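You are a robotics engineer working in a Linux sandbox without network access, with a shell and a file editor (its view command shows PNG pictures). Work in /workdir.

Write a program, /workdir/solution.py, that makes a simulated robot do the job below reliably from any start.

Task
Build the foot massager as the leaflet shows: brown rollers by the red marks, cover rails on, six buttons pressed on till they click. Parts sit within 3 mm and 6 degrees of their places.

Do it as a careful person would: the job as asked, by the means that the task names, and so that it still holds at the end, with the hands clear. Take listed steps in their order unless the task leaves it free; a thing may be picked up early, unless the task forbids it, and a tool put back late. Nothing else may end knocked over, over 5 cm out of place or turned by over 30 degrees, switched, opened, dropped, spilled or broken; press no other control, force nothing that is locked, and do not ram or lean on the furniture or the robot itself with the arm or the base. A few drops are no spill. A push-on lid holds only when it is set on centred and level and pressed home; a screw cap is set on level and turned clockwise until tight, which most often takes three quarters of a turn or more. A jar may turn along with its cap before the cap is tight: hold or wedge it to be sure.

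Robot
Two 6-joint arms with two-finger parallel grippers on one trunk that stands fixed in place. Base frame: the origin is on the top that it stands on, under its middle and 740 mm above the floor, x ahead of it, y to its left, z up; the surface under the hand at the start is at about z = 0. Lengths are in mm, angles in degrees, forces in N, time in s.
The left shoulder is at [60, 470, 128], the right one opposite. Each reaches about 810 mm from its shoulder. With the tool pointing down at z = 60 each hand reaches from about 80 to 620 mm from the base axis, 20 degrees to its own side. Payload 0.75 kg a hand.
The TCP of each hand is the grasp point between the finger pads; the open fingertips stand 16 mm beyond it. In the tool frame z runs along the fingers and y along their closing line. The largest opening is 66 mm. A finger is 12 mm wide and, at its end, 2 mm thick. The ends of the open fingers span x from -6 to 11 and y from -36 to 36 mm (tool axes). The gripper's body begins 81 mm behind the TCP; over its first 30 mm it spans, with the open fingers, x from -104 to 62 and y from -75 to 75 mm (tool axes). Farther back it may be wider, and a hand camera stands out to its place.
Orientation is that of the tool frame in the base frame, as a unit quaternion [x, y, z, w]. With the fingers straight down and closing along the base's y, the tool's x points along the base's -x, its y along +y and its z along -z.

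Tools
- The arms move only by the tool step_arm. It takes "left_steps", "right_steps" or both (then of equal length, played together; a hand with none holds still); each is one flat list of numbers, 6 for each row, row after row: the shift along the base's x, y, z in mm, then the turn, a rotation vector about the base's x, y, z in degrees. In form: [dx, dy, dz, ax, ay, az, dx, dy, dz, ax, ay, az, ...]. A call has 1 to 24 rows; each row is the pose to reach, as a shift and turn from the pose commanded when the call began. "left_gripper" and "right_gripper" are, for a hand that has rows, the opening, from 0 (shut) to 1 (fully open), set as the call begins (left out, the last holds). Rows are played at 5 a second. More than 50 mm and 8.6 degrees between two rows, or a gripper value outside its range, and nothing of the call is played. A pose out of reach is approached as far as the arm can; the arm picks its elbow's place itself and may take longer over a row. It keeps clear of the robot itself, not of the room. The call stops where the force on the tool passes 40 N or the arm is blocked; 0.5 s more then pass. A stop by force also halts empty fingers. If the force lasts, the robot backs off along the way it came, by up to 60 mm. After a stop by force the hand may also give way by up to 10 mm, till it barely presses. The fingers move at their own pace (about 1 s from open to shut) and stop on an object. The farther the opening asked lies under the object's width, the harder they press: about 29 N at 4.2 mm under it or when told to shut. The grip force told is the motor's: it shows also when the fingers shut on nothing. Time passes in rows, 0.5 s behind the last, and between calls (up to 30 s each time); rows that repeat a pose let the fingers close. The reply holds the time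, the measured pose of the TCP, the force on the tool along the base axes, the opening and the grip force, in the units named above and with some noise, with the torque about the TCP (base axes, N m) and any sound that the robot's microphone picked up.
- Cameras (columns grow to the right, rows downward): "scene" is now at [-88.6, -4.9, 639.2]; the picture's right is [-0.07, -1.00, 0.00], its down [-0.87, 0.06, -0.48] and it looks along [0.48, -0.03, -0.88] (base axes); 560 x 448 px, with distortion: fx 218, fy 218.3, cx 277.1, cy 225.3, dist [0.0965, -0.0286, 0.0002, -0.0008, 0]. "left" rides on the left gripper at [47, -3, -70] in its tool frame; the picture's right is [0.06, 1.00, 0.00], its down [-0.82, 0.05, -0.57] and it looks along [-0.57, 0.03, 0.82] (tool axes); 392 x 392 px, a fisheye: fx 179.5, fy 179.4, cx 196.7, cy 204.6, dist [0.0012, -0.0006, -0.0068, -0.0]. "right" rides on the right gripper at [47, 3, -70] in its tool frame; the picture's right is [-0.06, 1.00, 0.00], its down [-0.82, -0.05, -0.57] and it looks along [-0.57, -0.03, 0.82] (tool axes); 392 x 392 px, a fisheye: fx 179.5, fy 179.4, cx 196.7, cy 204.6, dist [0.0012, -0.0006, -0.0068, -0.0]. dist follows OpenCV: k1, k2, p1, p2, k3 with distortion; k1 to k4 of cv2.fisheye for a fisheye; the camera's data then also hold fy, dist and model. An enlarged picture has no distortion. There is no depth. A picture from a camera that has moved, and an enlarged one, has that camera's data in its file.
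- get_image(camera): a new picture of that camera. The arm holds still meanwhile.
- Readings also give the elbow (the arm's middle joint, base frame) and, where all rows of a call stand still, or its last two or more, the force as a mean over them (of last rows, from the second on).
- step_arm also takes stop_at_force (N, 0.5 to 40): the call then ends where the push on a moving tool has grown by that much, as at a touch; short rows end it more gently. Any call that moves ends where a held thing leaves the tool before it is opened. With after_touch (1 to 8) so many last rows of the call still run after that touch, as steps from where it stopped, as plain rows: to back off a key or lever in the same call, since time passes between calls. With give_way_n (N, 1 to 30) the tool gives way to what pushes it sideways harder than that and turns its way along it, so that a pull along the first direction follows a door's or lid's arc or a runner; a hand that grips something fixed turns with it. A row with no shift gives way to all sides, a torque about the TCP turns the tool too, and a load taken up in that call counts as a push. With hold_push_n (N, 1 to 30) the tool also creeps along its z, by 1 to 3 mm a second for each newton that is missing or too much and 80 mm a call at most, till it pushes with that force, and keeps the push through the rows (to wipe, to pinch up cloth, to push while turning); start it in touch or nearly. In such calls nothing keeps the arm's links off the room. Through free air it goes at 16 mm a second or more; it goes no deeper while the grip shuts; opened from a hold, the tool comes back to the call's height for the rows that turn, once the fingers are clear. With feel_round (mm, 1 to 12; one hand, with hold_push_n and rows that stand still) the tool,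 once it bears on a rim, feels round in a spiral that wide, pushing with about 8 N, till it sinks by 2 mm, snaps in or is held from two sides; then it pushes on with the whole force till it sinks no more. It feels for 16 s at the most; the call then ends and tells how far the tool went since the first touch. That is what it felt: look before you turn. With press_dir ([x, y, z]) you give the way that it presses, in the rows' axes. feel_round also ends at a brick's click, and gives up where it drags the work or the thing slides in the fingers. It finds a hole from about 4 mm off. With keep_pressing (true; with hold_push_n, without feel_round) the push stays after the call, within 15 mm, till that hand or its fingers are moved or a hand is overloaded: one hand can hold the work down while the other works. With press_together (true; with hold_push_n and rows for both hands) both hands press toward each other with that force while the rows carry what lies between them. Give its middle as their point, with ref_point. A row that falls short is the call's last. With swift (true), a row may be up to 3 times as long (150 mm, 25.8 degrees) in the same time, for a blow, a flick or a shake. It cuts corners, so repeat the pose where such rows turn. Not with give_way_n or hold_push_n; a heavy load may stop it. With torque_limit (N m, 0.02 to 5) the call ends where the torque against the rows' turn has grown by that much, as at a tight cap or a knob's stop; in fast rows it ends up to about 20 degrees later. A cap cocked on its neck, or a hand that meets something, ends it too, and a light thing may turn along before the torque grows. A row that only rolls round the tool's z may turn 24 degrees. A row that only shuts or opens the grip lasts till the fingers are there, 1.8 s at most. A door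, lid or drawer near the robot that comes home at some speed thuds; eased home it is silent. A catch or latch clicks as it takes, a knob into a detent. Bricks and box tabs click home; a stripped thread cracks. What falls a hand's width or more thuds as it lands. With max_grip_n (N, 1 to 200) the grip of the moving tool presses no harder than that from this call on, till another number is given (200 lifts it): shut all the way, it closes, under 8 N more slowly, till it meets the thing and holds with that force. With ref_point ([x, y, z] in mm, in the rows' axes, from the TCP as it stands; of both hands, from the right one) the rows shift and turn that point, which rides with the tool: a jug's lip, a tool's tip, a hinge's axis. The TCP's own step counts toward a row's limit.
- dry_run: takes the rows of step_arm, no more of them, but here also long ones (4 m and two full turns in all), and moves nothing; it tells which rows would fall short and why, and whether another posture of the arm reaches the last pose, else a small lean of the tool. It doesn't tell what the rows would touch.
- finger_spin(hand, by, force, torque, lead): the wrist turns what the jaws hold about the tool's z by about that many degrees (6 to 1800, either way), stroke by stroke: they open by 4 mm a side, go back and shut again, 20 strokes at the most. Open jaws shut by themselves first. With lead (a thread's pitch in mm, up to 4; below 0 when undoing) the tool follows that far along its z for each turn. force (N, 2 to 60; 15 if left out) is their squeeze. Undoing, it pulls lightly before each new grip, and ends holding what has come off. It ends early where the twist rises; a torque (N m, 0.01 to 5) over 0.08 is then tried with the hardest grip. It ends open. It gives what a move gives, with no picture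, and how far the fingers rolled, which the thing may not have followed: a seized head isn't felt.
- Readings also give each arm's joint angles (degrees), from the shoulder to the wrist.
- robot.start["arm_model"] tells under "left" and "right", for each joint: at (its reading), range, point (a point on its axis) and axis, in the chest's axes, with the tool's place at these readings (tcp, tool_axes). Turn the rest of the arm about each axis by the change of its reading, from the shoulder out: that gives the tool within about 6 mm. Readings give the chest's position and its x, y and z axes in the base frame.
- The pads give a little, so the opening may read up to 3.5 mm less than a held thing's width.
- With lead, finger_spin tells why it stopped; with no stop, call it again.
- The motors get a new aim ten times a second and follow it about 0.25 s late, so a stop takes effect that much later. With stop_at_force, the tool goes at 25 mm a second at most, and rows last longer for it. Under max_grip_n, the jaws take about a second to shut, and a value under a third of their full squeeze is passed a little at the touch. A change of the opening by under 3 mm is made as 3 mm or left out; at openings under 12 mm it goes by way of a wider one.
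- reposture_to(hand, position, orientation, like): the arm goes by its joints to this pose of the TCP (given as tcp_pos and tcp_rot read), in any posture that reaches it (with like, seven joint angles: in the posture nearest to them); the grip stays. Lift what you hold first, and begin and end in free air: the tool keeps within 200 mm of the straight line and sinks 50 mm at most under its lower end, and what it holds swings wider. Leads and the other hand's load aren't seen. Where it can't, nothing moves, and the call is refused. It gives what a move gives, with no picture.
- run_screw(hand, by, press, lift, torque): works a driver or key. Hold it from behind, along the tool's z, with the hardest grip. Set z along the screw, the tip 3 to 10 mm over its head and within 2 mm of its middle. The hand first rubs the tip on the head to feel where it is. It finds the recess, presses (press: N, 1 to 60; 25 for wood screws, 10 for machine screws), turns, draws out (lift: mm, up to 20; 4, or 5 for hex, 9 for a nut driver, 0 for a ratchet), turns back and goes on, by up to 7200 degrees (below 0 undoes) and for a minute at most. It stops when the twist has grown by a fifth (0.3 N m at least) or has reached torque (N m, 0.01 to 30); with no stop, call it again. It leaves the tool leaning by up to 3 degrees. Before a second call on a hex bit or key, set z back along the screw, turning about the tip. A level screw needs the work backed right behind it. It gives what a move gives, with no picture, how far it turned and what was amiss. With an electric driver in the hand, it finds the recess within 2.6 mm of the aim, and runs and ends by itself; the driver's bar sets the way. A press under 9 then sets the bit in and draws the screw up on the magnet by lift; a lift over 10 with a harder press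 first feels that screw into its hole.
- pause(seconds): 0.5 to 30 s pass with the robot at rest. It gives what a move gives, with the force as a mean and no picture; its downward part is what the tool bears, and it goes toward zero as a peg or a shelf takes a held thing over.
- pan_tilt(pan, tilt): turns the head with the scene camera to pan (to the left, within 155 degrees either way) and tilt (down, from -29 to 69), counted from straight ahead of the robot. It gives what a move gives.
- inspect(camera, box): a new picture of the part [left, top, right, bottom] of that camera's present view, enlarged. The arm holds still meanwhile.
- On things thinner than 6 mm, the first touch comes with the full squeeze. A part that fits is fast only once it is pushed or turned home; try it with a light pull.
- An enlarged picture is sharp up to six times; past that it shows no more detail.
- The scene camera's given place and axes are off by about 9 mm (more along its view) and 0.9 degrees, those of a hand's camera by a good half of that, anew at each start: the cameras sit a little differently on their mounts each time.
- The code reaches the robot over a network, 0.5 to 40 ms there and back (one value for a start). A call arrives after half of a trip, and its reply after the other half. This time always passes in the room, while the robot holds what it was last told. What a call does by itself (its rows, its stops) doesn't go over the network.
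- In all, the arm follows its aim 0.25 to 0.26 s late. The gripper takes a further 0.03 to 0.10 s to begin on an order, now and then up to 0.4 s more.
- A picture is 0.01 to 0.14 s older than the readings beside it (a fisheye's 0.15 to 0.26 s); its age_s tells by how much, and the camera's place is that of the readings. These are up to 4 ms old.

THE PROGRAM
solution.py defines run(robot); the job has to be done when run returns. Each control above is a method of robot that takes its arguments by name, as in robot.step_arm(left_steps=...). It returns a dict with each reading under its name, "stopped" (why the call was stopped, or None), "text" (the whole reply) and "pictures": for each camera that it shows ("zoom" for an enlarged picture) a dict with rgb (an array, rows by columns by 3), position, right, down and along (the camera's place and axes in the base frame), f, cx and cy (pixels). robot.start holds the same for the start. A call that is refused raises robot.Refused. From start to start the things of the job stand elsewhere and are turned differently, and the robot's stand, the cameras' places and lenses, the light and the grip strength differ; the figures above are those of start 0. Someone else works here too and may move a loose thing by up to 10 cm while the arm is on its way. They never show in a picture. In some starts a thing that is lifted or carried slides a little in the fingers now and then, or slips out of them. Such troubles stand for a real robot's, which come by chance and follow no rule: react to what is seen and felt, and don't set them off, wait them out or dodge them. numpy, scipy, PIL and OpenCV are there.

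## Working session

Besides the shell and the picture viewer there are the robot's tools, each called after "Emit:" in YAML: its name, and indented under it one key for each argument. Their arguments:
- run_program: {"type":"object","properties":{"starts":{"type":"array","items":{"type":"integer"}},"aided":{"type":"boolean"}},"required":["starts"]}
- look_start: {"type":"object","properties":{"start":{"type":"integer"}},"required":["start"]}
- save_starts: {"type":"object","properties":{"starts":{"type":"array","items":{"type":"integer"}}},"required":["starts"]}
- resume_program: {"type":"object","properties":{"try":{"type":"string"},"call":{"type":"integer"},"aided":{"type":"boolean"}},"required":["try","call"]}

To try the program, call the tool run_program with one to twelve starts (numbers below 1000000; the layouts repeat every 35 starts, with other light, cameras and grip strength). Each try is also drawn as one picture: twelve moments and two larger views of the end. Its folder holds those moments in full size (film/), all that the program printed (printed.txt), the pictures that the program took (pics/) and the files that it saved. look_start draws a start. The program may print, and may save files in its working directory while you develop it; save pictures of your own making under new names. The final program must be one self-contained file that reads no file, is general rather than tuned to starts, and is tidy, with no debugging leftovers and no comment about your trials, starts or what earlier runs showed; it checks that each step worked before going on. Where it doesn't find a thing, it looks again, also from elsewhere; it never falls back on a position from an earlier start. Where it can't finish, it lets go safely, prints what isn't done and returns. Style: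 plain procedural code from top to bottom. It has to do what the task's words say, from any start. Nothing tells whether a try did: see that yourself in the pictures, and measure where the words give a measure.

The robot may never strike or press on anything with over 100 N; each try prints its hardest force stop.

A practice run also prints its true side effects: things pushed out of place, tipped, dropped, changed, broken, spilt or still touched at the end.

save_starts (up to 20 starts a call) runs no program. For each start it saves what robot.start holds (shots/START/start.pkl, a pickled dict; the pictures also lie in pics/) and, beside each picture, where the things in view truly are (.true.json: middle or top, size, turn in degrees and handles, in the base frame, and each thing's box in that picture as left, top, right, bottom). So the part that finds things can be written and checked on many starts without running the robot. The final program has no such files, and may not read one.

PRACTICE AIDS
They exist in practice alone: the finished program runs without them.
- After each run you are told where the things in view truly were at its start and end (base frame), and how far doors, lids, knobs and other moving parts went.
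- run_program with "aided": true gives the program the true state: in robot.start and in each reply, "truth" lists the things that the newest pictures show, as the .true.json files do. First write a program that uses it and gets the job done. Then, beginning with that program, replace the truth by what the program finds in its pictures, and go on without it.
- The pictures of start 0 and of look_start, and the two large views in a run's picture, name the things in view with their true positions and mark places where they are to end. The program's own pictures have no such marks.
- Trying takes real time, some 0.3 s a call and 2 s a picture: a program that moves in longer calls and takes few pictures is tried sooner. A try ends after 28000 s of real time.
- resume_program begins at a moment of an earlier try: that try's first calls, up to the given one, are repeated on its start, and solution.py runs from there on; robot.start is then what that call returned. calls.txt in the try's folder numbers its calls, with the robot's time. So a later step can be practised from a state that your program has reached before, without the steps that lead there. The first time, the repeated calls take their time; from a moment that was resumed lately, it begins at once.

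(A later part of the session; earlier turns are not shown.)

```bash
cd /workdir; cat src/50_survey.py src/60_room.py
```

```text
# ---------------------------------------------------------------- finding things by their colours

def colour_classes(colours, grey):
    """Which of the colours are those of the things of the job, given the table's grey."""
    L = np.log((colours + 4) / (grey + 4))
    chroma = L[..., [0, 2]] - L[..., [1]]
    hue, strength = heading(chroma), norm(chroma, axis=-1)
    warm = (strength > 0.16) & (hue > -85) & (hue < 15)
    dark = hue - 25 * L[..., 1] > -33
    red = warm & (chroma[..., 0] > 0.62) & (hue > -30)
    return {"wood": warm & ~dark, "brown": warm & dark & ~red & (L[..., 1] > -1.5), "red": red,
            "green": (strength > 0.25) & (abs(hue) > 165) | (strength > 0.25) & (hue < -110),
            "blue": (strength > 0.2) & (hue > 90) & (hue < 135),
            "pale blue": (strength > 0.15) & (hue > 126) & (hue < 165)}


def table_grey(colours):
    L = np.log(colours[colours.min(-1) > 0.6 * np.median(colours)] + 4)
    chroma, middle = L[:, [0, 2]] - L[:, [1]], np.array([0.05, 0.0])
    for radius in (0.2, 0.15, 0.1, 0.06):
        near = norm(chroma - middle, axis=1) <= max(radius, norm(chroma - middle, axis=1).min())
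        middle = np.median(chroma[near], 0)
    return np.exp(np.median(L[near], 0)) - 4


def top_view(views, height, leaflet):
    """The colour classes at the table's cells, where the views see them at this height."""
    cells = CELLS + height * UP
    colours, seen = np.zeros(cells.shape, np.float32), np.zeros(cells.shape[:2], bool)
    for view in views:
        uv = pixels(view, cells)
        inside = in_picture(view, uv, 1)
        colours[inside], seen = sample(view["rgb"].astype(np.float32), uv)[inside], seen | inside
    eye, P = carry(inv(leaflet["pose"]), views[0]["pose"][:3, 3]), carry(inv(leaflet["pose"]), cells)
    crossing = P + (eye - P) * (P[..., :1] / (P[..., :1] - eye[0]))
    seen &= ~((P[..., 0] > 0) & (abs(crossing[..., 1:]) < np.add(leaflet["half"][1:], 6)).all(-1))
    classes = colour_classes(colours, table_grey(colours[seen]))
    return {name: (mask & seen).astype(np.float32) for name, mask in classes.items()}


def footprint(half, yaw, offsets):
    """Which of the offsets lie in a turned rectangle, or in a disc where it has a single measure."""
    P = offsets @ about("z", yaw)[:2, :2]
    return norm(P, axis=-1) < half[0] if len(half) == 1 else (abs(P) < half).all(-1)


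def best_footprint(mask, half, step=6):
    """Where the mask fills such a footprint best and is empty around it: the score and the pose."""
    count = int((norm(half) + 14) / CELL) + 1
    offsets = grid(*[np.arange(-count, count + 1) * CELL] * 2).reshape(2 * count + 1, -1, 2)
    best = (-1, None)
    for yaw in range(0, 180 if len(half) == 2 else 1, step):
        core = footprint(half, yaw, offsets)
        rim = footprint(np.add(half, 13), yaw, offsets) & ~footprint(np.add(half, 4), yaw, offsets)
        score = cv2.filter2D(mask, -1, core / core.sum() - 0.6 * rim / rim.sum(), borderType=cv2.BORDER_CONSTANT)
        score = cv2.GaussianBlur(score, (0, 0), 1)
        if score.max() > best[0]:
            best = score.max(), pose(about("z", yaw), CELLS.reshape(-1, 3)[score.argmax()])
    return best


def covered(T, half):
    """Which of the table's cells lie in the footprint at T."""
    return footprint(half, heading(T[:3, 0]), CELLS[..., :2] - T[:2, 3])


def find_leaflet(view):
    """The leaflet is the bright board that leans behind the work."""
    half = np.array(LEAFLET_HALF, float)
    rim = np.r_[grid([0], np.linspace(-0.9, 0.9, 12), [-1, 1]), grid([0], [-1, 1], np.linspace(-0.9, 0.9, 12))]
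    inwards = -7.0 * np.trunc(rim)
    brightness = np.log(view["image"].sum(2) + 10)
    best = np.array([530.0, 0, 0, 32, 1])
    for ranges in ([np.arange(-90, 130, 6), np.arange(-220, 220, 6), np.arange(-15, 16, 3), [0], [0]],
                   [np.arange(-6, 7, 2)] * 2 + [np.arange(-2, 3), [-3, 0, 3], [-0.02, 0, 0.02]]):
        tries = best + grid(*ranges)
        T = pose(about("z", tries[:, 2]) @ about("y", tries[:, 3]) * tries[:, 4, None, None], tries[:, :3] * [1, 1, 0])
        inner, outer = (np.concatenate([sample(brightness, pixels(view, carry(piece, rim * half + half * UP + d)))
                                        for piece in np.array_split(T, 4)]) for d in (inwards, -inwards))
        best = tries[np.clip(inner - outer, -0.4, 0.4).mean(1).argmax()]
    T = pose(about("z", best[2]) @ about("y", best[3]), best[:3] * [1, 1, 0])
    return {"kind": "leaflet", "pose": T @ pose(p=half * [1, 0, 1]), "half": half}


def find_frame(top):
    """The frame's rough pose in a top view, or None."""
    score, T = best_footprint(top["wood"] + top["red"] + top["brown"] + top["green"], (126, 108), 4)
    if score < 0.55:
        return None
    turns = T @ pose(about("z", [0, 90, 180, 270]))
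    marks = [(top["red"][covered(turned @ pose(p=[0, -96, 0]), (95, 22))].sum()
              + top["brown"][covered(turned @ pose(p=[0, -68, 0]), (95, 22))].sum()) for turned in turns]
    return {"kind": "frame", "pose": turns[np.argmax(marks)]} if max(marks) > 300 / CELL ** 2 else None


def find_loose(top, frame, furnishings, eye):
    """The rough poses of the parts that lie beside the frame, from a top view at the height of a roller's axle."""
    free, parts = ~covered(frame["pose"], (130, 112)), []
    for kind, colour, half, count in (("rail", "wood", (104, 11), 3), ("ribbed", "wood", (43, 15), 4),
                                      ("green", "green", (43, 15), 2), ("smooth", "brown", (43, 15), 2),
                                      ("button", "brown", (10,), 6)):
        for _ in range(count):
            score, T = best_footprint(top[colour] * free, half, 3 if kind == "rail" else 9)
            if score < (0.62 if kind == "rail" else 0.45):
                break
            on_mat = any(thing["kind"] == "mat" and distance(thing, raised(T, 4)[:3, 3]) < 0 for thing in furnishings)
            height = RESTING[kind] + 2 * MAT_HALF[2] * on_mat
            place = eye + (raised(T, 16)[:3, 3] - eye) * (eye[2] - height) / (eye[2] - 16)
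            parts.append({"kind": kind, "pose": pose(T[:3, :3] @ UPRIGHT[kind], place)})
            free &= ~covered(T, np.add(half, 7))
    return parts


def opened(mask, size):
    """The mask without what is narrower than so many cells."""
    return cv2.morphologyEx(mask, cv2.MORPH_OPEN, np.ones((size, size)))


def find_furnishings(top):
    """The blue mats that the parts lie on, and the pale blue basket."""
    things, blue, pale = [], opened(top["blue"], 3), top["pale blue"] * (CELLS[..., 0] > 60)
    filled = np.maximum(blue, 0.6 * (top["wood"] + top["brown"] + top["green"])) * (1 - opened(pale, 9))
    for _ in range(2):
        score, T = best_footprint(filled, MAT_HALF[:2], 2)
        if score > 0.5 and blue[covered(T, MAT_HALF[:2])].mean() > 0.3:
            things.append({"kind": "mat", "pose": raised(T, MAT_HALF[2]), "half": MAT_HALF})
            for mask in (filled, pale):
                mask[covered(T, np.add(MAT_HALF[:2], 8))] = 0
    basket = CELLS[opened(pale, 9) > 0]
    if len(basket) > 300:
        low, high = np.percentile(basket, 0.5, axis=0) - 8, np.percentile(basket, 99.5, axis=0) + BASKET_HEIGHT * UP
        things.append({"kind": "basket", "pose": pose(p=(low + high) / 2), "half": (high - low) / 2})
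    return things
# ---------------------------------------------------------------- keeping clear

def make_seats():
    """The places of the parts in the frame's axes, step by step as the leaflet has them."""
    steps = [[(kind, pose(p=[side * WALLS[2] / 2, y, AXLE_HEIGHT])) for side in (-1, 1)]
             for kind, y in zip(ROWS, SLOTS)]
    steps.append([("rail", pose(about("z", 90), [x, 0, WALL_TOP + RAIL_HALF[2]])) for x in WALLS])
    steps.append([("button", pose(UPRIGHT["button"], [x, y, WALL_TOP + 2 * RAIL_HALF[2] + RESTING["button"]]))
                  for x, y in grid(WALLS, PEGS)])
    return [[{"kind": kind, "place": place, "filled": False} for kind, place in step] for step in steps]


def make_world(robot):
    arms = [make_arm(robot.start, hand) for hand in ("left", "right")]
    posts = [(-20, 0, 30, 700), (-20, 0, 55, 40)]
    posts += [(*arm["shoulder"][:2], radius, height) for arm in arms for radius, height in ((108, 25), (72, 190))]
    return {"robot": robot, "arms": arms, "steps": make_seats(), "frame": None, "loose": [], "furnishings": [],
            "scene error": np.eye(4), "troubles": [],
            "posts": [{"kind": "post", "pose": pose(p=[x, y, height / 2]), "half": (radius, radius, height / 2)}
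                      for x, y, radius, height in posts]}


def seated(world, seat):
    return {"kind": seat["kind"], "pose": world["frame"]["pose"] @ seat["place"]}


def assembly(world):
    """The frame and the parts that are on it."""
    if world["frame"] is None:
        return []
    return [world["frame"]] + [seated(world, seat) for step in world["steps"] for seat in step if seat["filled"]]


def everything(world):
    return world["posts"] + world["furnishings"] + world["loose"] + assembly(world)


def hand_points(opening):
    """Points on the fingers, the gripper and the wrist in the tool's axes, and the room that each needs."""
    x0, x1, y0, y1 = finger_section(back := np.array([0, 2.5, 5, 8, 12, 16, 21, 27, 34, 42, 51, 60]))
    finger = np.concatenate([np.stack([x0 + share * (x1 - x0), side * (opening / 2 + y), FINGERTIP - back], 1)
                             for share in (0, 0.5, 1) for y in (y0, y1) for side in (-1, 1)])
    body = np.r_[grid([-20, 25], np.linspace(-75, 75, 8), [-81, -110]), grid([35, 62], [-14, 14], [-57, -85]),
                 grid([-20, 25], np.multiply([-1, -0.5, 0.5, 1], opening / 2 + 36), [-55]),
                 grid(np.linspace(-104, -25, 5), [-25, 0, 25], [-81, -135]),
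                 grid([-45, 45], [-45, 45], [-130, -170, -210, -245])]
    return np.r_[finger, body], np.r_[1.0 + 0.1 * (FINGERTIP - finger[:, 2]), np.full(len(body), 9.0)]


def part_points(part):
    """Points along a part's axis, and the room that each needs."""
    length, radius = {"rail": (105, 13), "button": (0, 12)}.get(part["kind"], (53, 16))
    points = carry(part["pose"], grid(np.linspace(-length, length, 1 + length // 7), [0], [0]))
    return points, np.full(len(points), radius)


def clearance(points, room, things, floor=0.0):
    """How much more room than they need these points have, from the things and from the floor."""
    least = (points[..., 2] - room).min() - floor
    low, high = points.reshape(-1, 3).min(0), points.reshape(-1, 3).max(0)
    for thing in things:
        middle = thing["pose"][:3, 3]
        if norm(np.clip(middle, low, high) - middle) < thing_size(thing) + 40:
            least = min(least, (distance(thing, points) - room).min())
    return least


def load_points(arm, opening=None):
    """The points of the hand and of what it holds."""
    pieces = [hand_points(arm["opening"] if opening is None else opening)]
    pieces += [part_points(arm["held"])] if arm["held"] else []
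    return [np.concatenate(piece) for piece in zip(*pieces)]


def hovering(tool, points, room):
    """The tool's pose, raised till all its points are at travelling height."""
    return raised(tool, max(0.0, TRAVEL_HEIGHT - (carry(tool, points)[:, 2] - room).min()))


def travel(world, arm, tool, opening=None):
    """Takes the tool to this pose on an arc that keeps clear of everything, once the other arm is out of the way."""
    robot, (points, room) = world["robot"], load_points(arm, max(arm["opening"], opening or 0))
    for other in world["arms"]:
        if other is not arm and not other["parked"]:
            park(world, other)
    return fly(robot, arm, tool, points, room, everything(world), opening)


def fly(robot, arm, tool, points, room, things, opening=None):
    above = hovering(tool_pose(arm), points, room)
    if above[2, 3] > tool_pose(arm)[2, 3] + 8:
        reach(robot, arm, above, 20)
    goal, lifts = readings_for(arm, tool), (0, 5, 10, 16, 24, 34, 46)
    spare = [min(8, clearance(carry(tool_pose(arm, arc(arm["q"], goal, 24, lift)[2:-2]), points), room, things,
                              TRAVEL_HEIGHT - 20)) for lift in lifts]
    options = {} if opening is None else {arm["hand"] + "_gripper": min(opening / 66, 1.0)}
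    arrived = reach(robot, arm, tool, 40, lifts[np.argmax(spare)], **options)
    lag = arm["command"] - arm["q"] - SAG
    arm["command"] = arm["command"] - (lag - np.clip(lag, -1.2 * PLAY - 0.1, 1.2 * PLAY + 0.1))
    return arrived


def park(world, arm):
    """Takes the arm to its own side, where it hides nothing."""
    tool = pose(DOWN, np.multiply(PARK, [1, arm["side"], 1]))
    fly(world["robot"], arm, tool, *load_points(arm), everything(world))
    arm["parked"] = True


# ---------------------------------------------------------------- looking

def box_around(view, points, margin):
    uv, size = pixels(view, points).reshape(-1, 2), np.array(view["rgb"].shape[1::-1])
    return np.r_[np.clip(uv.min(0) - margin, 0, size - 24), np.clip(uv.max(0) + margin, 24, size)].astype(int).tolist()


def scene_view(world, points=None):
    """A picture from the head: the whole view, or these points enlarged."""
    if points is None:
        picture = world["robot"].get_image(camera="scene")["pictures"]["scene"]
    else:
        box = box_around(world["scene"], points, 2)
        picture = world["robot"].inspect(camera="scene", box=box)["pictures"]["zoom"]
    return make_view(picture, world["scene error"] @ told_camera(picture))


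def hand_view(world, arm, points=None):
    """A picture from the hand: the whole view, or these points enlarged."""
    robot, hand = world["robot"], arm["hand"]
    if points is None:
        picture = robot.get_image(camera=hand)["pictures"][hand]
    else:
        lens = dict(arm["lens"], pose=tool_pose(arm) @ arm["mount"])
        picture = robot.inspect(camera=hand, box=box_around(lens, points, 4))["pictures"]["zoom"]
    arm["q"] = inverse(arm, told_camera(picture) @ inv(arm["told mount"]))
    return make_view(picture, tool_pose(arm) @ arm["mount"])


def corners(thing, margin):
    """The corners of a box around the thing."""
    half = {"button": (10, 10, 10), "rail": RAIL_HALF, "frame": (124, 106, 30)}.get(thing["kind"], (53, 15, 15))
    middle = 30 * UP if thing["kind"] == "frame" else 0
    return carry(thing["pose"], middle + grid(*[(-1, 1)] * 3) * np.add(half, margin))


def fit_frame(world, views, rough, spread, others=()):
    """The frame as the views show it near the rough pose, or None."""
    parts = [{"kind": seat["kind"], "pose": seat["place"]} for step in world["steps"] for seat in step if seat["filled"]]
    frame = fit_shape(views, dict(rough, parts=parts), others, spread, (2.5, 1.5, 0.8))
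    return frame if frame["agreement"] > 0.3 and frame["share"] > 0.5 else None


def axle_evidence(view, roller):
    """Above zero where the view shows the bare metal of the nearer axle end just beyond the body, else below."""
    eye = carry(inv(roller["pose"]), view["pose"][:3, 3])
    line = [np.sign(eye[0]) * np.array([x, 0, 0]) + r * unit(eye * [0, 1, 1]) for x, r in ((41, 14), (50, AXLE_RADIUS))]
    uv = pixels(view, carry(roller["pose"], np.add(np.array(line)[:, None], grid(*[(-0.8, 0, 0.8)] * 3))))
    body, axle = np.log(np.median(sample(view["image"], uv), 1) + 6).std(1)
    return float(np.interp(axle / (body + 0.01), [0.4, 0.9], [1, -1])) if in_picture(view, uv).all() else 0.0


def with_merit(views, part):
    bonus = np.mean([axle_evidence(view, part) for view in views]) if part["kind"] in ROLLERS else 0
    return dict(part, merit=part["agreement"] + 0.1 * bonus)


def fit_part(views, rough, others, spread):
    """The part as the views show it near the rough pose. A roller is also tried one rib further each way."""
    fits = [fit_shape(views, rough, others, spread)]
    if rough["kind"] in RIBS and spread[0] > 2:
        fits += [fit_shape(views, dict(rough, pose=fits[0]["pose"] @ pose(p=[x, 0, 0])), others, np.divide(spread, 2))
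                 for x in np.multiply(RIBS[rough["kind"]], [-1, 1])]
    return max((with_merit(views, fit) for fit in fits), key=lambda fit: fit["merit"])


def hole_evidence(view, button):
    """Above zero where the view shows the dark hole as it should, below zero where it should but doesn't."""
    hole = carry(button["pose"], [-RESTING["button"], 0, 0])
    if angle_between(hole - view["pose"][:3, 3], button["pose"][:3, 0]) > 72:
        return 0.0
    inner, outer = (sample(view["image"], pixels(view, carry(button["pose"], circle([-9, 0, 0], r, "x", 12)[0]))[None])
                    for r in (2.2, 6.7))
    return float(np.interp(np.median(inner[..., 0]) / np.median(outer[..., 0]), [0.65, 0.85], [1, -1]))


def lies_flat(middle, things):
    """Whether a button there rests on the bare table or well on a mat, with nothing to lean on."""
    for thing in things:
        if thing["kind"] == "mat":
            if -2 < (abs(carry(inv(thing["pose"]), middle)) - MAT_HALF)[:2].max() < 16:
                return False
        elif distance(thing, middle) < 13:
            return False
    return True


def fit_button(views, rough, others):
    """As fit_part, for a button that may stand or lie any way round. Only one that lies flat is known well."""
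    rough = dict(rough, pose=pose(UPRIGHT["button"], rough["pose"][:3, 3]))
    middle = fit_part(views, rough, others, [6, 6, 6, 0.01, 0.01, 0.01])["pose"][:3, 3]
    flat = lies_flat(middle, others)
    axes = np.r_[grid([0], [-90, 90]), grid(np.arange(0, 360, 15), [0]), grid(np.arange(0, 360, 30), [-58, 58])]
    fits = []
    for yaw, slope in axes[:26] if flat else axes:
        part = dict(rough, pose=pose(about("z", yaw) @ about("y", slope), middle))
        singly = [(view, refine([view], part, others, [1.5] * 3 + [0.01] * 3, (4, 2.5, 1.5, 0.8))) for view in views]
        borne = np.mean([agreement([view], fit, others) for view, fit in singly])
        merit = borne + 0.4 * sum(hole_evidence(view, fit) for view, fit in singly) + 0.04 * (slope == -90)
        place = np.mean([fit["pose"][:3, 3] for _, fit in singly], 0)
        fits.append(dict(part, pose=pose(part["pose"][:3, :3], place), agreement=borne, merit=merit, flat=flat))
    return max(fits, key=lambda fit: fit["merit"])


def survey(world):
    """Looks the table over from the head, with the arms out of the way. Tells whether the frame is found."""
    for arm in world["arms"]:
        if not arm["parked"]:
            park(world, arm)
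    world["scene"] = scene_view(world)
    leaflet = find_leaflet(world["scene"])
    views = [world["scene"]] + [scene_view(world, grid(xs, ys, [0])) for xs in ((300, 690), (0, 340))
                                for ys in ((-510, 30), (-30, 510))]
    top = top_view(views, 16, leaflet)
    rough = find_frame(top)
    if rough is None:
        return False
    frame = fit_frame(world, [scene_view(world, corners(rough, 10))], rough, [5, 5, 8, 1, 1, 2])
    world.update(frame=frame or rough, leaflet=leaflet,
                 furnishings=[leaflet] + find_furnishings(top_view(views, 8, leaflet)))
    world["loose"] = find_loose(top, world["frame"], world["furnishings"], world["scene"]["pose"][:3, 3])
    return frame is not None


# ---------------------------------------------------------------- calibration

def find_mount(robot, arm):
    """Finds how the hand's camera sits, from the fingers in its picture."""
    view = make_view(robot.start["pictures"][arm["hand"]], arm["told mount"])
    hand = locate([view], fingers(arm, np.eye(4)), [], [5, 5, 5, 0.5, 0.5, 0.5])
    hand = refine([view], hand, [], [3, 3, 3, 0.5, 0.5, 0.7])
    if hand["share"] > 0.5:
        arm["mount"] = inv(hand["pose"]) @ arm["told mount"]


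def viewpoints(world, arm, target, tilts, ranges):
    """Poses of the tool, the easiest first, from which the hand's camera sees the target above the fingers."""
    yaw, tilt, way = grid(np.arange(0, 360, 15), tilts, ranges).T
    tools = pose(about("z", yaw) @ DOWN @ about("y", tilt))
    camera = tools @ arm["mount"]
    tools[:, :3, 3] = target - unit(camera[:, :3, 2] - 0.3 * camera[:, :3, 1]) * way[:, None] - camera[:, :3, 3]
    points, room = load_points(arm)
    costs = strain(arm, tools)
    return np.array([tools[k] for k in np.argsort(costs) if costs[k] < 1.5
                     and clearance(carry(tools[k], points), room, everything(world), TRAVEL_HEIGHT - 20) > 15])


def unlike(arm, tools, count):
    """So many of the tool's poses, as unlike each other as may be."""
    q, chosen = inverse(arm, tools) * [1, 1, 1, 0.5, 1, 0.25], [0]
    while len(chosen) < count:
        chosen.append(norm(q[:, None] - q[chosen], axis=2).min(1).argmax())
    return tools[sorted(chosen, key=lambda k: q[k, 5])]


def calibrate(world):
    """Finds the errors of the joints and of the cameras from views of the frame. Tells whether that worked."""
    arms, before, sightings = world["arms"], world["frame"]["pose"], []
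    for number, arm in enumerate(arms):
        for tool in unlike(arm, viewpoints(world, arm, before[:3, 3], (-20, 0, 20), (230, 280)), 6):
            travel(world, arm, tool)
            view = hand_view(world, arm)
            rough = find_frame(top_view([view], 16, world["leaflet"]))
            frame = rough and fit_frame(world, [view], rough, [6, 6, 10, 3, 3, 2], [fingers(arm)])
            if frame:
                sightings.append((number, arm["q"], inv(frame["pose"]) @ view["pose"]))
    if np.bincount([number for number, _, _ in sightings], minlength=2).min() < 3:
        return False
    if not survey(world) or norm(gap(world["frame"]["pose"], before)[[0, 1, 5]]) > 4:
        return False
    start = pose(about("z", heading(before[:3, 0])), before[:3, 3] * [1, 1, 0])

    def unpack(x):
        return moved(start, [x[0], x[1], 0, 0, 0, x[2]]), x[3:15].reshape(2, 6), x[15:].reshape(2, 6)

    def errors(x):
        frame, offsets, mounts = unpack(x)
        ahead, found = pose(p=100 * UP), []
        for number, q, camera in sightings:
            model = forward(arms[number], q + offsets[number])[0] @ arms[number]["mount"] @ twist(mounts[number])
            found.append(gap(frame @ camera @ ahead, model @ ahead) * [1, 1, 1, 3, 3, 3])
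        return np.r_[np.ravel(found), x[:3] / [15, 15, 2], offsets.ravel() / 4, (mounts / [0.6, 0.6, 0.6, 0.3, 0.3, 0.3]).ravel()]

    solution = least_squares(errors, least_squares(errors, np.zeros(27)).x, loss="soft_l1", f_scale=0.7)
    if np.median(abs(solution.fun[:6 * len(sightings)])) > 1:
        return False
    frame, offsets, mounts = unpack(solution.x)
    for arm, offset, mount in zip(arms, offsets, mounts):
        arm.update(offsets=offset, mount=arm["mount"] @ twist(mount))
    world["scene error"] = frame @ inv(world["frame"]["pose"]) @ world["scene error"]
    return survey(world)
```

```bash
cd /workdir; cat src/70_plan.py src/80_job.py
```

```text
# ---------------------------------------------------------------- planning

def grips(kind):
    """Poses that such a part may have in the tool's axes, and what speaks against each."""
    pitches = np.arange(-180, 180, 7.5) if kind == "button" else np.arange(-37.5, 46, 7.5)
    pitch, depth, along = grid(pitches, DEPTHS[kind], (0, -2 * SLOTS[2]) if kind == "rail" else [0]).T
    places = np.stack([0 * pitch + FINGER_MIDDLE, 0 * pitch, depth], 1)
    poses = pose(about("y", pitch) @ DOWN @ UPRIGHT[kind], places) @ pose(p=np.outer(-along, [1, 0, 0]))
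    return poses, 0.4 * (depth - depth.min()) + 0.7 * (kind == "rail") * (along == 0)


def alike(kind, T):
    """The poses in which such a part looks just as it does at T."""
    rolls = about("x", [0] if kind == "rail" else np.arange(0, 360, 7.5))
    turns = pose(rolls if kind == "button" else np.r_[rolls, about("z", 180) @ rolls])
    return (T[..., None, :, :] @ turns).reshape(-1, 4, 4)


def effort(arm, tools):
    """What speaks against working with the tool in these poses."""
    tilt, slope = angle_between(tools[..., :3, 2], -UP), 90 - angle_between(tools[..., :3, 1], UP)
    cost = strain(arm, tools) + (tilt / 32) ** 2 + (slope / 18) ** 2 + 0.5 * strain(arm, raised(tools, 60))
    return np.where((tilt < 50) & (abs(slope) < 25), cost, np.inf)


def drawn_back(tool, way):
    """The tool's pose, drawn up by so much, square to its closing line."""
    return moved(tool, np.r_[way * unit(UP - tool[2, 1] * tool[:3, 1]), 0, 0, 0])


def easiest(arm, grip, goals, opening, things, overlap=0):
    """The cost and the number of the goal that the arm serves best with this grip, clear of the things."""
    tools = goals @ inv(grip)
    costs, (points, room) = effort(arm, tools), hand_points(opening)
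    for k in np.argsort(costs)[:16]:
        if costs[k] == np.inf:
            break
        path = np.array([drawn_back(tools[k], way) for way in (0, 12, 30)])
        if clearance(carry(path, points), room, things, overlap) > -overlap:
            return costs[k], k
    return np.inf, None


def seat_goals(world, seats):
    return alike(seats[0]["kind"], np.array([seated(world, seat)["pose"] for seat in seats]))


def ways_down(kind, grip):
    """The tool's tilts at which the part may be set on the table, with the work that is then still left."""
    tilts = np.arange(-45, 36, 2.5)
    leaning = angle_between(DOWN @ about("y", tilts) @ grip[:3, 0], UP)
    if kind == "button":
        left = np.select([leaning < 18, abs(leaning - 88) < 17], [leaning / 30, 5 + abs(leaning - 88) / 30], 20)
    else:
        left = abs(leaning - 90) / 3
    return tilts, left + (tilts / 45) ** 2


def ready_to_fit(part):
    return part["kind"] != "button" or part["pose"][2, 0] > 0.995 and part.get("flat", True)


def fitting_effort(arm, kind, grip, goals):
    """What speaks against fitting a part with this grip. A button is aimed best when seen along its axis."""
    if grip[2, 0 if kind == "button" else 2] > -0.6:
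        return np.inf
    slant = angle_between(arm["mount"][:3, 3] - grip[:3, 3], grip[:3, 0]) if kind == "button" else 0
    return effort(arm, goals @ inv(grip)).min() + (slant / 15) ** 2


def plan(world, part, seats):
    """The best way to take the part: the arm, the grip, the opening and the part's pose that goes with it. Or None.

    Where there is little room, the fingers open less, and at the worst they brush past what is in the way."""
    kind, things = part["kind"], [thing for thing in everything(world) if thing is not part]
    (poses, costs), starts, goals = grips(kind), alike(kind, part["pose"]), seat_goals(world, seats)
    options, best = [], {"cost": np.inf}
    fitting = [[CARE * fitting_effort(arm, kind, grip, goals) for grip in poses] for arm in world["arms"]]
    relay = RELAY + min(np.min(fitting), 15)
    for arm, onwards in zip(world["arms"], fitting):
        for grip, cost, onward in zip(poses, costs + effort(arm, starts @ inv(poses)[:, None]).min(1), onwards):
            if cost < np.inf:
                options.append((cost + relay + ways_down(kind, grip)[1].min(), arm, grip, False))
                options += [(cost + onward, arm, grip, True)] if ready_to_fit(part) else []
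    for spare, overlap in SQUEEZES:
        for bound, arm, grip, direct in sorted(options, key=lambda option: option[0]):
            if bound >= best["cost"]:
                break
            cost, k = easiest(arm, grip, starts, WIDTHS[kind] + spare, things, overlap)
            cost += bound - effort(arm, starts @ inv(grip)).min()
            if direct and cost < best["cost"]:
                onward = easiest(arm, grip, goals, WIDTHS[kind] + 5, things)[0]
                cost += CARE * (onward - effort(arm, goals @ inv(grip)).min())
            if cost < best["cost"]:
                best = {"cost": cost, "arm": arm, "grip": grip, "pose": starts[k], "direct": direct}
        if "arm" in best:
            return dict(best, opening=WIDTHS[kind] + spare + 1, cost=best["cost"] + 11 - spare + overlap)
    return None


def underside(part):
    """The height of the part's lowest point."""
    T = part["pose"]
    if part["kind"] == "rail":
        return carry(T, grid(*[(-1, 1)] * 3) * RAIL_HALF)[:, 2].min()
    s, r = PROFILES[part["kind"]]
    if part["kind"] in ROLLERS:
        s, r = np.r_[s, -AXLE_END, AXLE_END], np.r_[r, AXLE_RADIUS, AXLE_RADIUS]
    return T[2, 3] + (s * T[2, 0] - r * norm(T[:2, 0])).min()


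def place_to_set_down(world, arm, seats):
    """A pose of the tool that sets its part on the bare table, where the work can best go on. Or None."""
    part, things, top = arm["held"], everything(world), top_view([scene_view(world)], 12, world["leaflet"])
    kind, (tilts, left) = part["kind"], ways_down(part["kind"], part["pose"])
    taken = opened(top["wood"] + top["brown"] + top["green"], 3)
    taken = np.r_[CELLS[taken > 0, :2][::3], [[0, 0]]]
    spots = grid(np.arange(50, 500, 20), np.arange(-420, 421, 20), [5])
    spots = spots[np.min([distance(thing, spots) for thing in things], 0) > 32] * [1, 1, 0]
    goals = seat_goals(world, seats)
    taker = min(world["arms"], key=lambda other: norm(goals[:, :3, 3] - other["shoulder"], axis=1).min())
    (points, room), found = hand_points(WIDTHS[kind] + 8), []
    for tilt, work in sorted(zip(tilts, left), key=lambda pair: pair[1])[:6]:
        tools = pose(about("z", np.arange(0, 360, 15)) @ DOWN @ about("y", tilt))
        height = 0.7 - underside(dict(part, pose=tools[0] @ part["pose"]))
        places = spots[:, None] + height * UP - (tools @ part["pose"])[:, :3, 3] * [1, 1, 0]
        tools = pose(tools[:, :3, :3], places).reshape(-1, 4, 4)
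        far = norm(tools[:, :3, 3] - (taker if work < 5 else arm)["shoulder"], axis=1)
        costs = work + effort(arm, tools) + ((far - 380) / 160) ** 2
        for k in np.argsort(costs)[:600]:
            laid = dict(part, pose=tools[k] @ part["pose"])
            if costs[k] == np.inf or len(found) >= 6:
                break
            body, girth = part_points(laid)
            if (all(norm(gap(tools[k], other)) > 70 for _, other in found)
                    and norm(body[:, None, :2] - taken, axis=2).min() > girth[0] + 12
                    and clearance(body, girth + 12, things, -50) > 0
                    and clearance(carry(tools[k], points), room, things, -2) > 0):
                onward = plan(world, at_rest(laid), seats) or {"cost": 100}
                found.append((work + effort(arm, tools[k]) + onward["cost"], tools[k]))
        if found:
            return min(found, key=lambda pair: pair[0])[1]
    return None


def at_rest(part):
    """The part as it lies once it is let go just over the table."""
    T, kind = part["pose"], part["kind"]
    if kind == "button" and T[2, 0] > 0.8:
        return {"kind": kind, "pose": pose(UPRIGHT[kind], [*T[:2, 3], RESTING[kind]])}
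    height = WIDTHS[kind] / 2 if kind == "button" else RESTING[kind]
    return {"kind": kind, "pose": pose(about("z", heading(T[:3, 0])), [*T[:2, 3], height])}


# ---------------------------------------------------------------- taking a part

def spread_of(part, shift, swing):
    """How far a part's pose may be off. The roll of a turned part doesn't show, nor does a button's depth."""
    if part["kind"] == "button":
        return np.r_[shift * (1 - 0.75 * abs(part["pose"][2, :3])), 0.01, 0.01, 0.01]
    return np.r_[[shift] * 3, swing / 2 if part["kind"] == "rail" else 0.01, swing, swing]


def hover_over(world, arm, tool, opening=None):
    points, room = load_points(arm, opening)
    return travel(world, arm, hovering(tool, points, room), opening)


def examine(world, part, job):
    """Looks at a loose part from the hand and corrects its pose. Tells whether it is there."""
    arm, views, opening = job["arm"], [], job["opening"]
    others = [thing for thing in everything(world) if thing is not part]
    if part["kind"] == "button":
        for tool in viewpoints(world, arm, part["pose"][:3, 3], (-25, -15), (190,))[:1]:
            travel(world, arm, tool, opening)
            views.append(hand_view(world, arm, corners(part, 12)))
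    hover_over(world, arm, job["pose"] @ inv(job["grip"]), opening)
    views.append(hand_view(world, arm, corners(part, 12)))
    if part["kind"] == "button":
        for mat in [thing for thing in others if thing["kind"] == "mat"]:
            fit = fit_shape(views, mat, [part], [3, 3, 1, 0.1, 0.1, 0.5])
            mat["pose"] = fit["pose"] if fit["share"] > 0.5 and fit["count"] > 20 else mat["pose"]
        found = fit_button(views, part, others)
    else:
        found = fit_part(views, part, others + [fingers(arm)], spread_of(part, 5, 5))
    if found["agreement"] < 0.6:
        return False
    part.update(pose=found["pose"], flat=found.get("flat", True))
    return True


def holds(arm):
    """Whether the opening is that of a grip on the part."""
    return abs(arm["opening"] - WIDTHS[arm["held"]["kind"]] + 1.5) < 3


def look_at_held(world, arm, fresh=False):
    """Measures how the part sits in the fingers. Tells whether it is there."""
    part, kind, hand = arm["held"], arm["held"]["kind"], [fingers(arm, np.eye(4))]
    if not holds(arm):
        return False
    if kind == "rail":
        targets = [None] + [carry(held_part(arm)["pose"], grid([x - 16, x + 16], [-16, 16], [-10, 10])) for x in PEGS]
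    else:
        targets = [corners(held_part(arm), 6)]
    views = [dict(hand_view(world, arm, points), pose=arm["mount"]) for points in targets]
    steady = refine(views, part, hand, spread_of(part, 0.7, 0.7), (1.5, 1.0, 0.7))
    steady = with_merit(views, dict(steady, agreement=agreement(views, steady, hand)))
    spread = [3, 3, 3, 0.01, 0.01, 0.01] if kind == "button" else spread_of(part, 4, 6) * [1, 0.2, 1, 1, 1, 0.3]
    free = fit_part(views, part, hand, spread)
    if kind == "button" and not fresh and norm(gap(free["pose"], part["pose"])) < 3.2:
        steady = free = steady if norm(gap(steady["pose"], part["pose"])) > 0.8 else dict(steady, pose=part["pose"])
    found = free if fresh or free["merit"] > steady["merit"] + 0.06 else steady
    if found["merit"] < 0.62 and kind != "button":
        views = [dict(hand_view(world, arm), pose=arm["mount"])] + views[kind == "rail":]
        swung = [pose(about("y", angle), (x, 0, 8)) @ pose(p=-8 * UP) @ part["pose"]
                 for angle in range(-40, 41, 10) for x in (-8, 8)]
        free = max((fit_part(views, dict(part, pose=T), hand, spread) for T in swung), key=lambda fit: fit["merit"])
        found = free if free["merit"] > found["merit"] + 0.1 else found
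    if found["merit"] > 0.5:
        arm["held"] = {"kind": kind, "pose": found["pose"]}
    return found["merit"] > 0.5


def let_go(world, arm):
    """Takes the push off the arm, opens the fingers a little and draws them up and away."""
    robot, opening = world["robot"], max(arm["opening"] + 6.5, WIDTHS[arm["held"]["kind"]] + 5)
    relax(robot, arm)
    set_fingers(robot, arm, opening)
    arm["held"] = None
    reach(robot, arm, drawn_back(tool_pose(arm), 30), 6)


def take(world, part, seats):
    """Picks the part up. Gives the job that it was taken for, or None where that failed."""
    robot, kind, job = world["robot"], part["kind"], plan(world, part, seats)
    if job is None or not examine(world, part, job):
        return None
    job = plan(world, part, seats)
    if job is None:
        return None
    arm, grip, others = job["arm"], job["grip"], [thing for thing in everything(world) if thing is not part]
    target = dict(part, pose=job["pose"])
    hover_over(world, arm, drawn_back(target["pose"] @ inv(grip), 30), job["opening"])
    if not reach(robot, arm, drawn_back(target["pose"] @ inv(grip), 28)):
        return None
    view = hand_view(world, arm, corners(target, 8))
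    target = fit_part([view], target, others + [fingers(arm)], spread_of(target, 2, 1.5))
    if target["agreement"] < 0.55:
        return None
    if job["opening"] < WIDTHS[kind] + 10:
        settle(robot, arm, np.eye(4), drawn_back(target["pose"] @ inv(grip), 16), [1, 1, 0.5, 0.5, 0.5, 0.5], 4)
    if not reach(robot, arm, drawn_back(target["pose"] @ inv(grip), 3), 6):
        return None
    if not settle(robot, arm, grip, target["pose"], [0.8, 0.8, 0.8, 0.5, 0.5, 0.5], 4):
        relax(robot, arm)
    low = tool_pose(arm)
    set_fingers(robot, arm, 0)
    arm["held"] = {"kind": kind, "pose": pose(grip[:3, :3], (inv(low) @ target["pose"])[:3, 3] * [1, 0, 1])}
    if holds(arm):
        reach(robot, arm, drawn_back(low, 30), 8)
        if look_at_held(world, arm, fresh=True):
            world["loose"] = [thing for thing in world["loose"] if thing is not part]
            return job
        if arm["opening"] > 8:
            reach(robot, arm, raised(low, 2), 6)
    let_go(world, arm)
    return None


# ---------------------------------------------------------------- putting a part down

def lower(robot, arm, anchor, goal, step=4):
    """Lowers the anchor to the goal, or till it bears on something. Gives the height that is left."""
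    weights, heights, pushes = np.array([1, 1, 1, 0.5, 0.5, 0.7 if arm["held"]["kind"] != "button" else 0.1]), [], []
    for _ in range(30):
        heights.append((tool_pose(arm) @ anchor)[2, 3] - goal[2, 3])
        pushes.append(arm["force"][2])
        stalled = len(heights) > 6 and heights[-7] - heights[-1] < 1.5
        if heights[-1] < 0.7 or stalled or len(heights) > 1 and heights[-2] - heights[-1] < 1 and pushes[-1] > pushes[0] + 7:
            break
        if nudge(robot, arm, anchor, raised(goal, max(heights[-1] - step, -0.4)), weights)["stopped"]:
            break
    return (tool_pose(arm) @ anchor)[2, 3] - goal[2, 3]


def set_down(world, arm, seats):
    """Sets the held part on the table, for a better grip or for the other hand. Tells whether it lies there."""
    robot = world["robot"]
    tool = place_to_set_down(world, arm, seats) if arm["opening"] > 8 else None
    if tool is not None:
        hover_over(world, arm, tool)
        look_at_held(world, arm)
    if arm["opening"] < 8:
        arm["held"] = None
    if arm["held"] is None or tool is None:
        return False
    goal = tool @ arm["held"]["pose"]
    goal = raised(goal, 0.5 - underside(dict(arm["held"], pose=goal)))
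    reach(robot, arm, raised(goal, 8) @ inv(arm["held"]["pose"]))
    left = lower(robot, arm, arm["held"]["pose"], goal, 3)
    world["loose"].append(at_rest(held_part(arm)))
    let_go(world, arm)
    return left < 4


def look_at_frame(world, arm, spread):
    """Measures where the frame stands, from the hand. Tells whether it is about where it was."""
    others = [fingers(arm)] + ([held_part(arm)] if arm["held"] else [])
    frame = fit_frame(world, [hand_view(world, arm)], world["frame"], spread, others)
    if frame is None or frame["agreement"] < 0.45 or norm(gap(frame["pose"], world["frame"]["pose"])) > 9:
        return False
    world["frame"] = frame
    return True


def press(robot, arm, goal):
    """Feels for the peg with the button's hole, and presses it down till it clicks. Gives the height that is left."""
    send(robot, arm, np.tile(arm["command"], (2, 1)), hold_push_n=16, feel_round=3, press_dir=[0, 0, -1])
    for _ in range(10):
        left = held_part(arm)["pose"][2, 3] - goal[2, 3]
        if arm["clicked"] or left > 4.5 or arm["force"][2] > 24:
            break
        glide(robot, arm, arm["command"] + readings_for(arm, raised(tool_pose(arm), -2)) - arm["q"], 2)
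    return left


def sits(world, arm, seat):
    """Looks at the part that was just let go. Tells whether it sits in its place."""
    part, kind = seated(world, seat), seat["kind"]
    if kind == "rail":
        views = [hand_view(world, arm)]
    else:
        views = [hand_view(world, arm, corners(part, 12))]
    found = fit_part(views, part, assembly(world) + [fingers(arm)], spread_of(part, 2, 2))
    off = gap(found["pose"], part["pose"])
    return found["merit"] > (0.7 if kind == "button" else 0.4) and norm(off[:3]) < 4 and norm(off[3:]) < 5


def fit_on(world, arm, seats):
    """Puts the held part in one of the seats. Tells whether it sits there; if not, the hand may still hold it."""
    robot, kind = world["robot"], arm["held"]["kind"]
    for attempt, miss in enumerate(MISSES):
        goals = seat_goals(world, seats)
        _, k = easiest(arm, arm["held"]["pose"], goals, WIDTHS[kind] + 5, everything(world))
        if k is None:
            return False
        seat, place = seats[k * len(seats) // len(goals)], inv(world["frame"]["pose"]) @ goals[k]
        above = raised(goals[k], GATES[kind] + 4) @ inv(arm["held"]["pose"])
        if norm(gap(above, tool_pose(arm)) * [1, 1, 0, 1, 1, 1]) > 12:
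            hover_over(world, arm, above)
            if not look_at_held(world, arm):
                return False
            if not look_at_frame(world, arm, [4, 4, 2, 0.5, 0.5, 2]):
                survey(world)
                continue
        reach(robot, arm, raised(world["frame"]["pose"] @ place, GATES[kind] + 4) @ inv(arm["held"]["pose"]), 8)
        grip = arm["held"]["pose"]
        if not look_at_held(world, arm):
            return False
        if not look_at_frame(world, arm, [2, 2, 1, 0.4, 0.4, 1]):
            survey(world)
            continue
        if norm(gap(arm["held"]["pose"], grip)) > 8:
            continue
        anchor, arm["clicked"] = arm["held"]["pose"], False
        goal = moved(world["frame"]["pose"] @ place, np.r_[about("z", heading(tool_pose(arm)[:3, 0])) @ miss, 0, 0, 0])
        settle(robot, arm, anchor, raised(goal, GATES[kind]), AIMS[kind])
        if kind == "button":
            home, jammed = False, press(robot, arm, goal) < 4.5
        else:
            home, jammed = lower(robot, arm, anchor, goal) < 2.5 and look_at_held(world, arm), False
            home = home and norm(gap(held_part(arm)["pose"], goal) * [1, 1, 0.7, 0, 0, 0]) < 3.5
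            home = home and abs(held_part(arm)["pose"][2, 0]) < 0.07
        if home or arm["clicked"]:
            let_go(world, arm)
            seat["filled"] = sits(world, arm, seat)
            return seat["filled"]
        reach(robot, arm, raised(tool_pose(arm), goal[2, 3] + GATES[kind] + 6 - held_part(arm)["pose"][2, 3]), 5)
        if jammed or kind == "button" and attempt >= 3:
            break
    return False


# ---------------------------------------------------------------- the job

def advance(world, seats):
    """Brings one part into one of the seats, or nearer to that. Tells whether all went as it should."""
    jobs = [(plan(world, part, seats), part) for part in world["loose"] if part["kind"] == seats[0]["kind"]]
    jobs = [(job["cost"] + 4 * troubles(world, part), part) for job, part in jobs if job]
    if not jobs:
        return False
    part = min(jobs, key=lambda pair: pair[0])[1]
    job = take(world, part, seats)
    if job is None:
        world["troubles"].append(part["pose"][:3, 3])
        return False
    arm = job["arm"]
    squarely = part["kind"] != "button" or abs(arm["opening"] - 19.5) < 1.1
    if job["direct"] and squarely and fit_on(world, arm, seats):
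        return True
    return arm["held"] is not None and set_down(world, arm, seats)


def troubles(world, part):
    """How often taking a part has failed at this place."""
    return sum(norm(place - part["pose"][:3, 3]) < 15 for place in world["troubles"])


def build(world):
    """Works through the leaflet's steps. Stops at one that can't be done."""
    for step in world["steps"]:
        failures = 0
        for _ in range(8 * len(step)):
            seats = [seat for seat in step if not seat["filled"]]
            if not seats or failures > 4 + len(step):
                break
            if not advance(world, seats):
                failures += 1
                if any(arm["held"] for arm in world["arms"]):
                    return
                survey(world)
        if not all(seat["filled"] for seat in step):
            return


def run(robot):
    world = make_world(robot)
    for arm in world["arms"]:
        find_mount(robot, arm)
    robot.pan_tilt(pan=0, tilt=60)
    if any(survey(world) and calibrate(world) for _ in range(3)):
        build(world)
    survey(world)
    print("Not done:", [seat["kind"] for step in world["steps"] for seat in step if not seat["filled"]])
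```

```bash
cd /workdir; cat dev/tail.py; cat dev/bad.sh dev/sum.sh dev/m.py dev/x2.py dev/blob.py mk.sh
```

```text
# ======== development tail
import pickle, time, traceback
np.set_printoptions(suppress=True,linewidth=200,precision=2)
DBG={'n':0,'depth':0,'calls':0,'t':0,'world':None,'rec':[]}
def _say(*a): print('[%d %.0fs]'%(DBG['calls'],DBG['t'])+' '*DBG['depth'],*a,flush=True)
def _p(T): return '(%.1f %.1f %.1f|%.0f %.0f)'%(*T[:3,3],heading(T[:3,0]),angle_between(T[:3,0],UP))
def _strip(v): return {k:x for k,x in v.items() if k not in('image','fields')}
def _draw(view,things,others):
    im=cv2.resize((255*(np.clip(view['image'][:,:,::-1],0,255)/255)**.85).astype(np.uint8),None,fx=1.5,fy=1.5,interpolation=cv2.INTER_CUBIC)
    for t in things:
        P,D=visible_edges(view,t,others)
        for u,v in pixels(view,carry(t['pose'],P)): cv2.circle(im,(int(((u+.5)*1.5-.5)*16),int(((v+.5)*1.5-.5)*16)),9,(0,255,0) if t['kind']!='green' else (0,0,255),-1,cv2.LINE_AA,4)
    return im
def _save(tag,views,thing,others,args):
    DBG['n']+=1; name='f%03d_%s'%(DBG['n'],tag)
    ims=[_draw(v,[thing],others) for v in views]; h=max(i.shape[0] for i in ims)
    cv2.imwrite(name+'.jpg',np.concatenate([np.pad(i,((0,h-len(i)),(0,0),(0,0))) for i in ims],1),[cv2.IMWRITE_JPEG_QUALITY,80])
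    DBG['rec'].append((name,[_strip(v) for v in views],args,others,thing)); return name
def _wrap(name,after=None,before=None):
    if name not in globals(): return
    f=globals()[name]
    def g(*a,**k):
        if before: before(*a,**k)
        DBG['depth']+=1
        try: r=f(*a,**k)
        finally: DBG['depth']-=1
        if after: after(r,*a,**k)
        return r
    globals()[name]=g
def _fp(r,views,rough,others,spread=None):
    _say(_save(r['kind'],views,r,others,(rough,spread)),_p(r['pose']),'moved',gap(r['pose'],rough['pose']),'agr %.2f'%r['agreement'])
def _ff(r,world,views,rough,spread,others=()):
    o=list(others)+[dict(kind=s['kind'],pose=(r or rough)['pose']@s['place']) for st in world['steps'] for s in st if s['filled']]
    _say(_save('frame',views,r or rough,o,(rough,spread)),*((_p(r['pose']),'moved',gap(r['pose'],rough['pose']),'agr %.2f sh %.2f'%(r['agreement'],r['share'])) if r else ['NOT FOUND']))
_wrap('fit_part',_fp); _wrap('fit_button',_fp); _wrap('fit_frame',_ff)
_wrap('take',lambda r,w,p,s:_say('take ->',r and (r['arm']['hand'],'direct' if r['direct'] else 'relay','cost %.1f'%r['cost'],'tilt %.0f'%angle_between(tool_pose(r['arm'])[:3,2],-UP),'open',r['arm']['opening'])),lambda w,p,s:_say('TAKE',p['kind'],_p(p['pose'])))
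_wrap('settle',lambda r,ro,arm,an,goal,*a:_say('settle',r,gap(tool_pose(arm)@an,goal)))
_wrap('lower',lambda r,ro,arm,an,goal,*a:_say('lower',gap(tool_pose(arm)@an,goal),arm['force']))
_wrap('fit_on',lambda r,w,arm,s:_say('fit_on ->',r)); _wrap('set_down',lambda r,w,arm,s:_say('set_down ->',r,r and _p(w['loose'][-1]['pose'])))
_wrap('sits',lambda r,*a:_say('sits',r)); _wrap('press',lambda r,ro,arm,g:_say('press',arm['clicked'],gap(held_part(arm)['pose'],g)[:3],arm['force']))
_wrap('look_at_held',lambda r,w,arm,**k:_say('held',r,_p(arm['held']['pose']),'open',arm['opening']))
_wrap('survey',lambda r,w:_say('survey',r,[(p['kind'][:3],*p['pose'][:2,3].astype(int).tolist()) for p in w['loose']]))
_wrap('calibrate',lambda r,w:_say('calibrate',r,[a['offsets'] for a in w['arms']]))
def _send(r,ro,arm,cmds,**k):
    h=arm['hand']; DBG.setdefault('lags',[]).append((DBG['calls'],h,cmds[-1].copy(),arm['q'].copy(),arm['force'].copy(),r[h+'_ft_torque'],arm['held'] and arm['held']['kind'],r['stopped'],list(k),arm['way'].copy(),arm['opening']))
    if arm['held'] and arm['opening']<WIDTHS[arm['held']['kind']]-4.5 and not k: _say('EMPTY HAND',_p(tool_pose(arm)))
_wrap('send',_send)
_wrap('make_world',lambda r,ro:DBG.update(world=r))
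def _check(w,*a):
    arms=[dict(x,lens={k:v for k,v in x['lens'].items() if k!='rgb'}) for x in w['arms']]
    DBG.setdefault('checks',{})[DBG['calls']]=pickle.dumps(dict({k:v for k,v in w.items() if k not in('robot','scene')},arms=arms))
_wrap('advance',None,_check)
class _Robot:
    def __init__(s,r): s.r=r; s.start=r.start
    def __getattr__(s,n):
        def f(**k):
            r=getattr(s.r,n)(**k); DBG['calls']+=1; DBG['t']=r.get('time_s',DBG['t'])
            if r.get('stopped') and 'it sank' not in r['stopped']: _say('STOPPED',r['stopped'])
            x=[l for l in r.get('text','').split('\n') if any(w in l.lower() for w in('sound','heard','click','thud'))]
            if x: _say('SOUND',x)
            return r
        return f
_run=run
def run(robot):
    t0=time.time()
    try: globals().get('experiment',_run)(_Robot(robot))
    except Exception: traceback.print_exc(file=__import__('sys').stdout)
    pickle.dump((DBG['rec'],{k:v for k,v in DBG['world'].items() if k not in('robot','scene')}),open('log.pkl','wb')); pickle.dump(DBG.get('lags'),open('lags.pkl','wb')); pickle.dump(DBG.get('checks'),open('checks.pkl','wb'))
    for l in DBG.get('notes',[])[-6:]: print(l)
    print(' '*2400)
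    print('left:',[s['kind'] for st in DBG['world']['steps'] for s in st if not s['filled']],'real %.0f s, cpu %.0f'%(time.time()-t0,time.process_time()))
def _restore(robot,blob):
    import base64,zlib
    W=pickle.loads(zlib.decompress(base64.b64decode(blob))); W['robot']=robot; DBG['world']=W
    for a in W['arms']:
        a['lens']=dict(a['lens'],rgb=np.zeros((392,392,3),np.uint8))
    return W
#!/bin/sh
# only the unusual lines of runs
for r in "$@"; do echo "== $r"; grep "STOPPED\|EMPTY\|-> None\|-> False\|held False\|sits False\|NOT FOUND\|survey\|press False\|Traceback\|Error\|thud\|calibrate False\|NOTE" /workdir/runs/$r/printed.txt | sed 's/  */ /g; s/\[ /[/g' | cut -c1-${W:-110} | tail -n +4; 
grep "lower" /workdir/runs/$r/printed.txt | sed 's/\[ */[/g; s/  */ /g' | awk '{if ($6>2.5) printf "%s%s ", $1, "h" $6} END {print ""}'; done
#!/bin/sh
# compact view of a run's log
grep -v "f[0-9]*_\(frame\|button\|rail\|smooth\|ribbed\|green\) (\|held True\|sits True\|^ *$\|SOUND \['heard: snap" runs/$1/printed.txt | sed 's/  */ /g; s/\[ /[/g' | cut -c1-${2:-120}
import sys,cv2,glob,numpy as np
sys.path.insert(0,'/workdir')
run=sys.argv[1]; out=[]
H=int(sys.argv[2])
for a in sys.argv[3:]:
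    rng=range(int(a.split('-')[0]),int(a.split('-')[-1])+1)
    for n in rng:
        f=glob.glob('/workdir/runs/%s/f%03d_*.jpg'%(run,n))
        if not f: continue
        im=cv2.imread(f[0]); im=cv2.resize(im,None,fx=H/len(im),fy=H/len(im),interpolation=cv2.INTER_AREA)
        cv2.putText(im,str(n),(4,16),0,.55,(0,255,255),2); out.append(im)
rows=[[]]
for im in out:
    if sum(i.shape[1] for i in rows[-1])+im.shape[1]>1600 and rows[-1]: rows.append([])
    rows[-1].append(im)
rows=[np.concatenate(r,1) for r in rows]; W=max(r.shape[1] for r in rows)
cv2.imwrite('/workdir/v/a.png',np.concatenate([np.pad(r,((0,0),(0,W-r.shape[1]),(0,0))) for r in rows]))
def _resume(robot):
    W=_restore(robot,BLOB)
    for a in W['arms']: a['q']=inverse(a,read_tool(robot.start,a['hand']))
    return W
def experiment(robot):
    W=_resume(robot); survey(W); seats0=W['steps'][5]
    offs=iter([(2.5,0),(0,2.5),(-2.5,0),(0,-2.5),(2,2),(-2,-2)]*3)
    global fit_on
    def fit_on(W,arm,seats):
        goals=seat_goals(W,seats); _,k=easiest(arm,arm['held']['pose'],goals,26,everything(W))
        seat=seats[k*len(seats)//len(goals)]; place=inv(W['frame']['pose'])@goals[k]
        hover_over(W,arm,goals[k]@inv(arm['held']['pose']))
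        look_at_held(W,arm); look_at_frame(W,arm,[4,4,2,.5,.5,2])
        reach(robot,arm,raised(W['frame']['pose']@place,15.5)@inv(arm['held']['pose']),8)
        look_at_held(W,arm); look_at_frame(W,arm,[2,2,1,.4,.4,1])
        goal=W['frame']['pose']@place; anchor=arm['held']['pose']; tool=goal@inv(anchor)
        ey=unit(tool[:3,1]*[1,1,0]); ex=np.cross(ey,-UP); dx,dy=next(offs); arm['clicked']=False
        def E():
            e=gap(tool_pose(arm)@anchor,goal)[:3]; return '(%.1f %.1f %.1f)'%(e@ex,e@ey,e[2])
        settle(robot,arm,anchor,raised(moved(goal,np.r_[dx*ex+dy*ey,0,0,0]),10.5),AIMS['button'])
        e0=E(); t0=DBG['t']
        r=send(robot,arm,np.tile(arm['command'],(2,1)),hold_push_n=16,feel_round=3,press_dir=[0,0,-1])
        print('FEEL',arm['hand'],'tilt %.0f'%angle_between(tool[:3,2],-UP),(dx,dy),e0,'->',E(),'click',arm['clicked'],arm['force'],'%.0fs'%(DBG['t']-t0),[l for l in r['text'].split('\n') if 'first touch' in l],str(r['stopped'])[30:90])
        if arm['clicked']:
            let_go(W,arm); seat['filled']=sits(W,arm,seat); return True
        reach(robot,arm,raised(tool_pose(arm),20),5); return False
    for _ in range(14):
        seats=[s for s in seats0 if not s['filled']]
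        if not seats: break
        if not advance(W,seats): survey(W)
import sys,pickle,zlib,base64
C=pickle.load(open('/workdir/runs/%s/checks.pkl'%sys.argv[1],'rb'))
if len(sys.argv)<3: print(list(C))
else: open('/workdir/dev/blob.txt','w').write('BLOB=%r\n'%base64.b64encode(zlib.compress(C[int(sys.argv[2])])).decode())
#!/bin/sh
cd /workdir; if [ "$1" = final ]; then cat src/*.py > solution.py; else cat src/*.py dev/tail.py $1 > solution.py; fi; python3 -m py_compile solution.py
```

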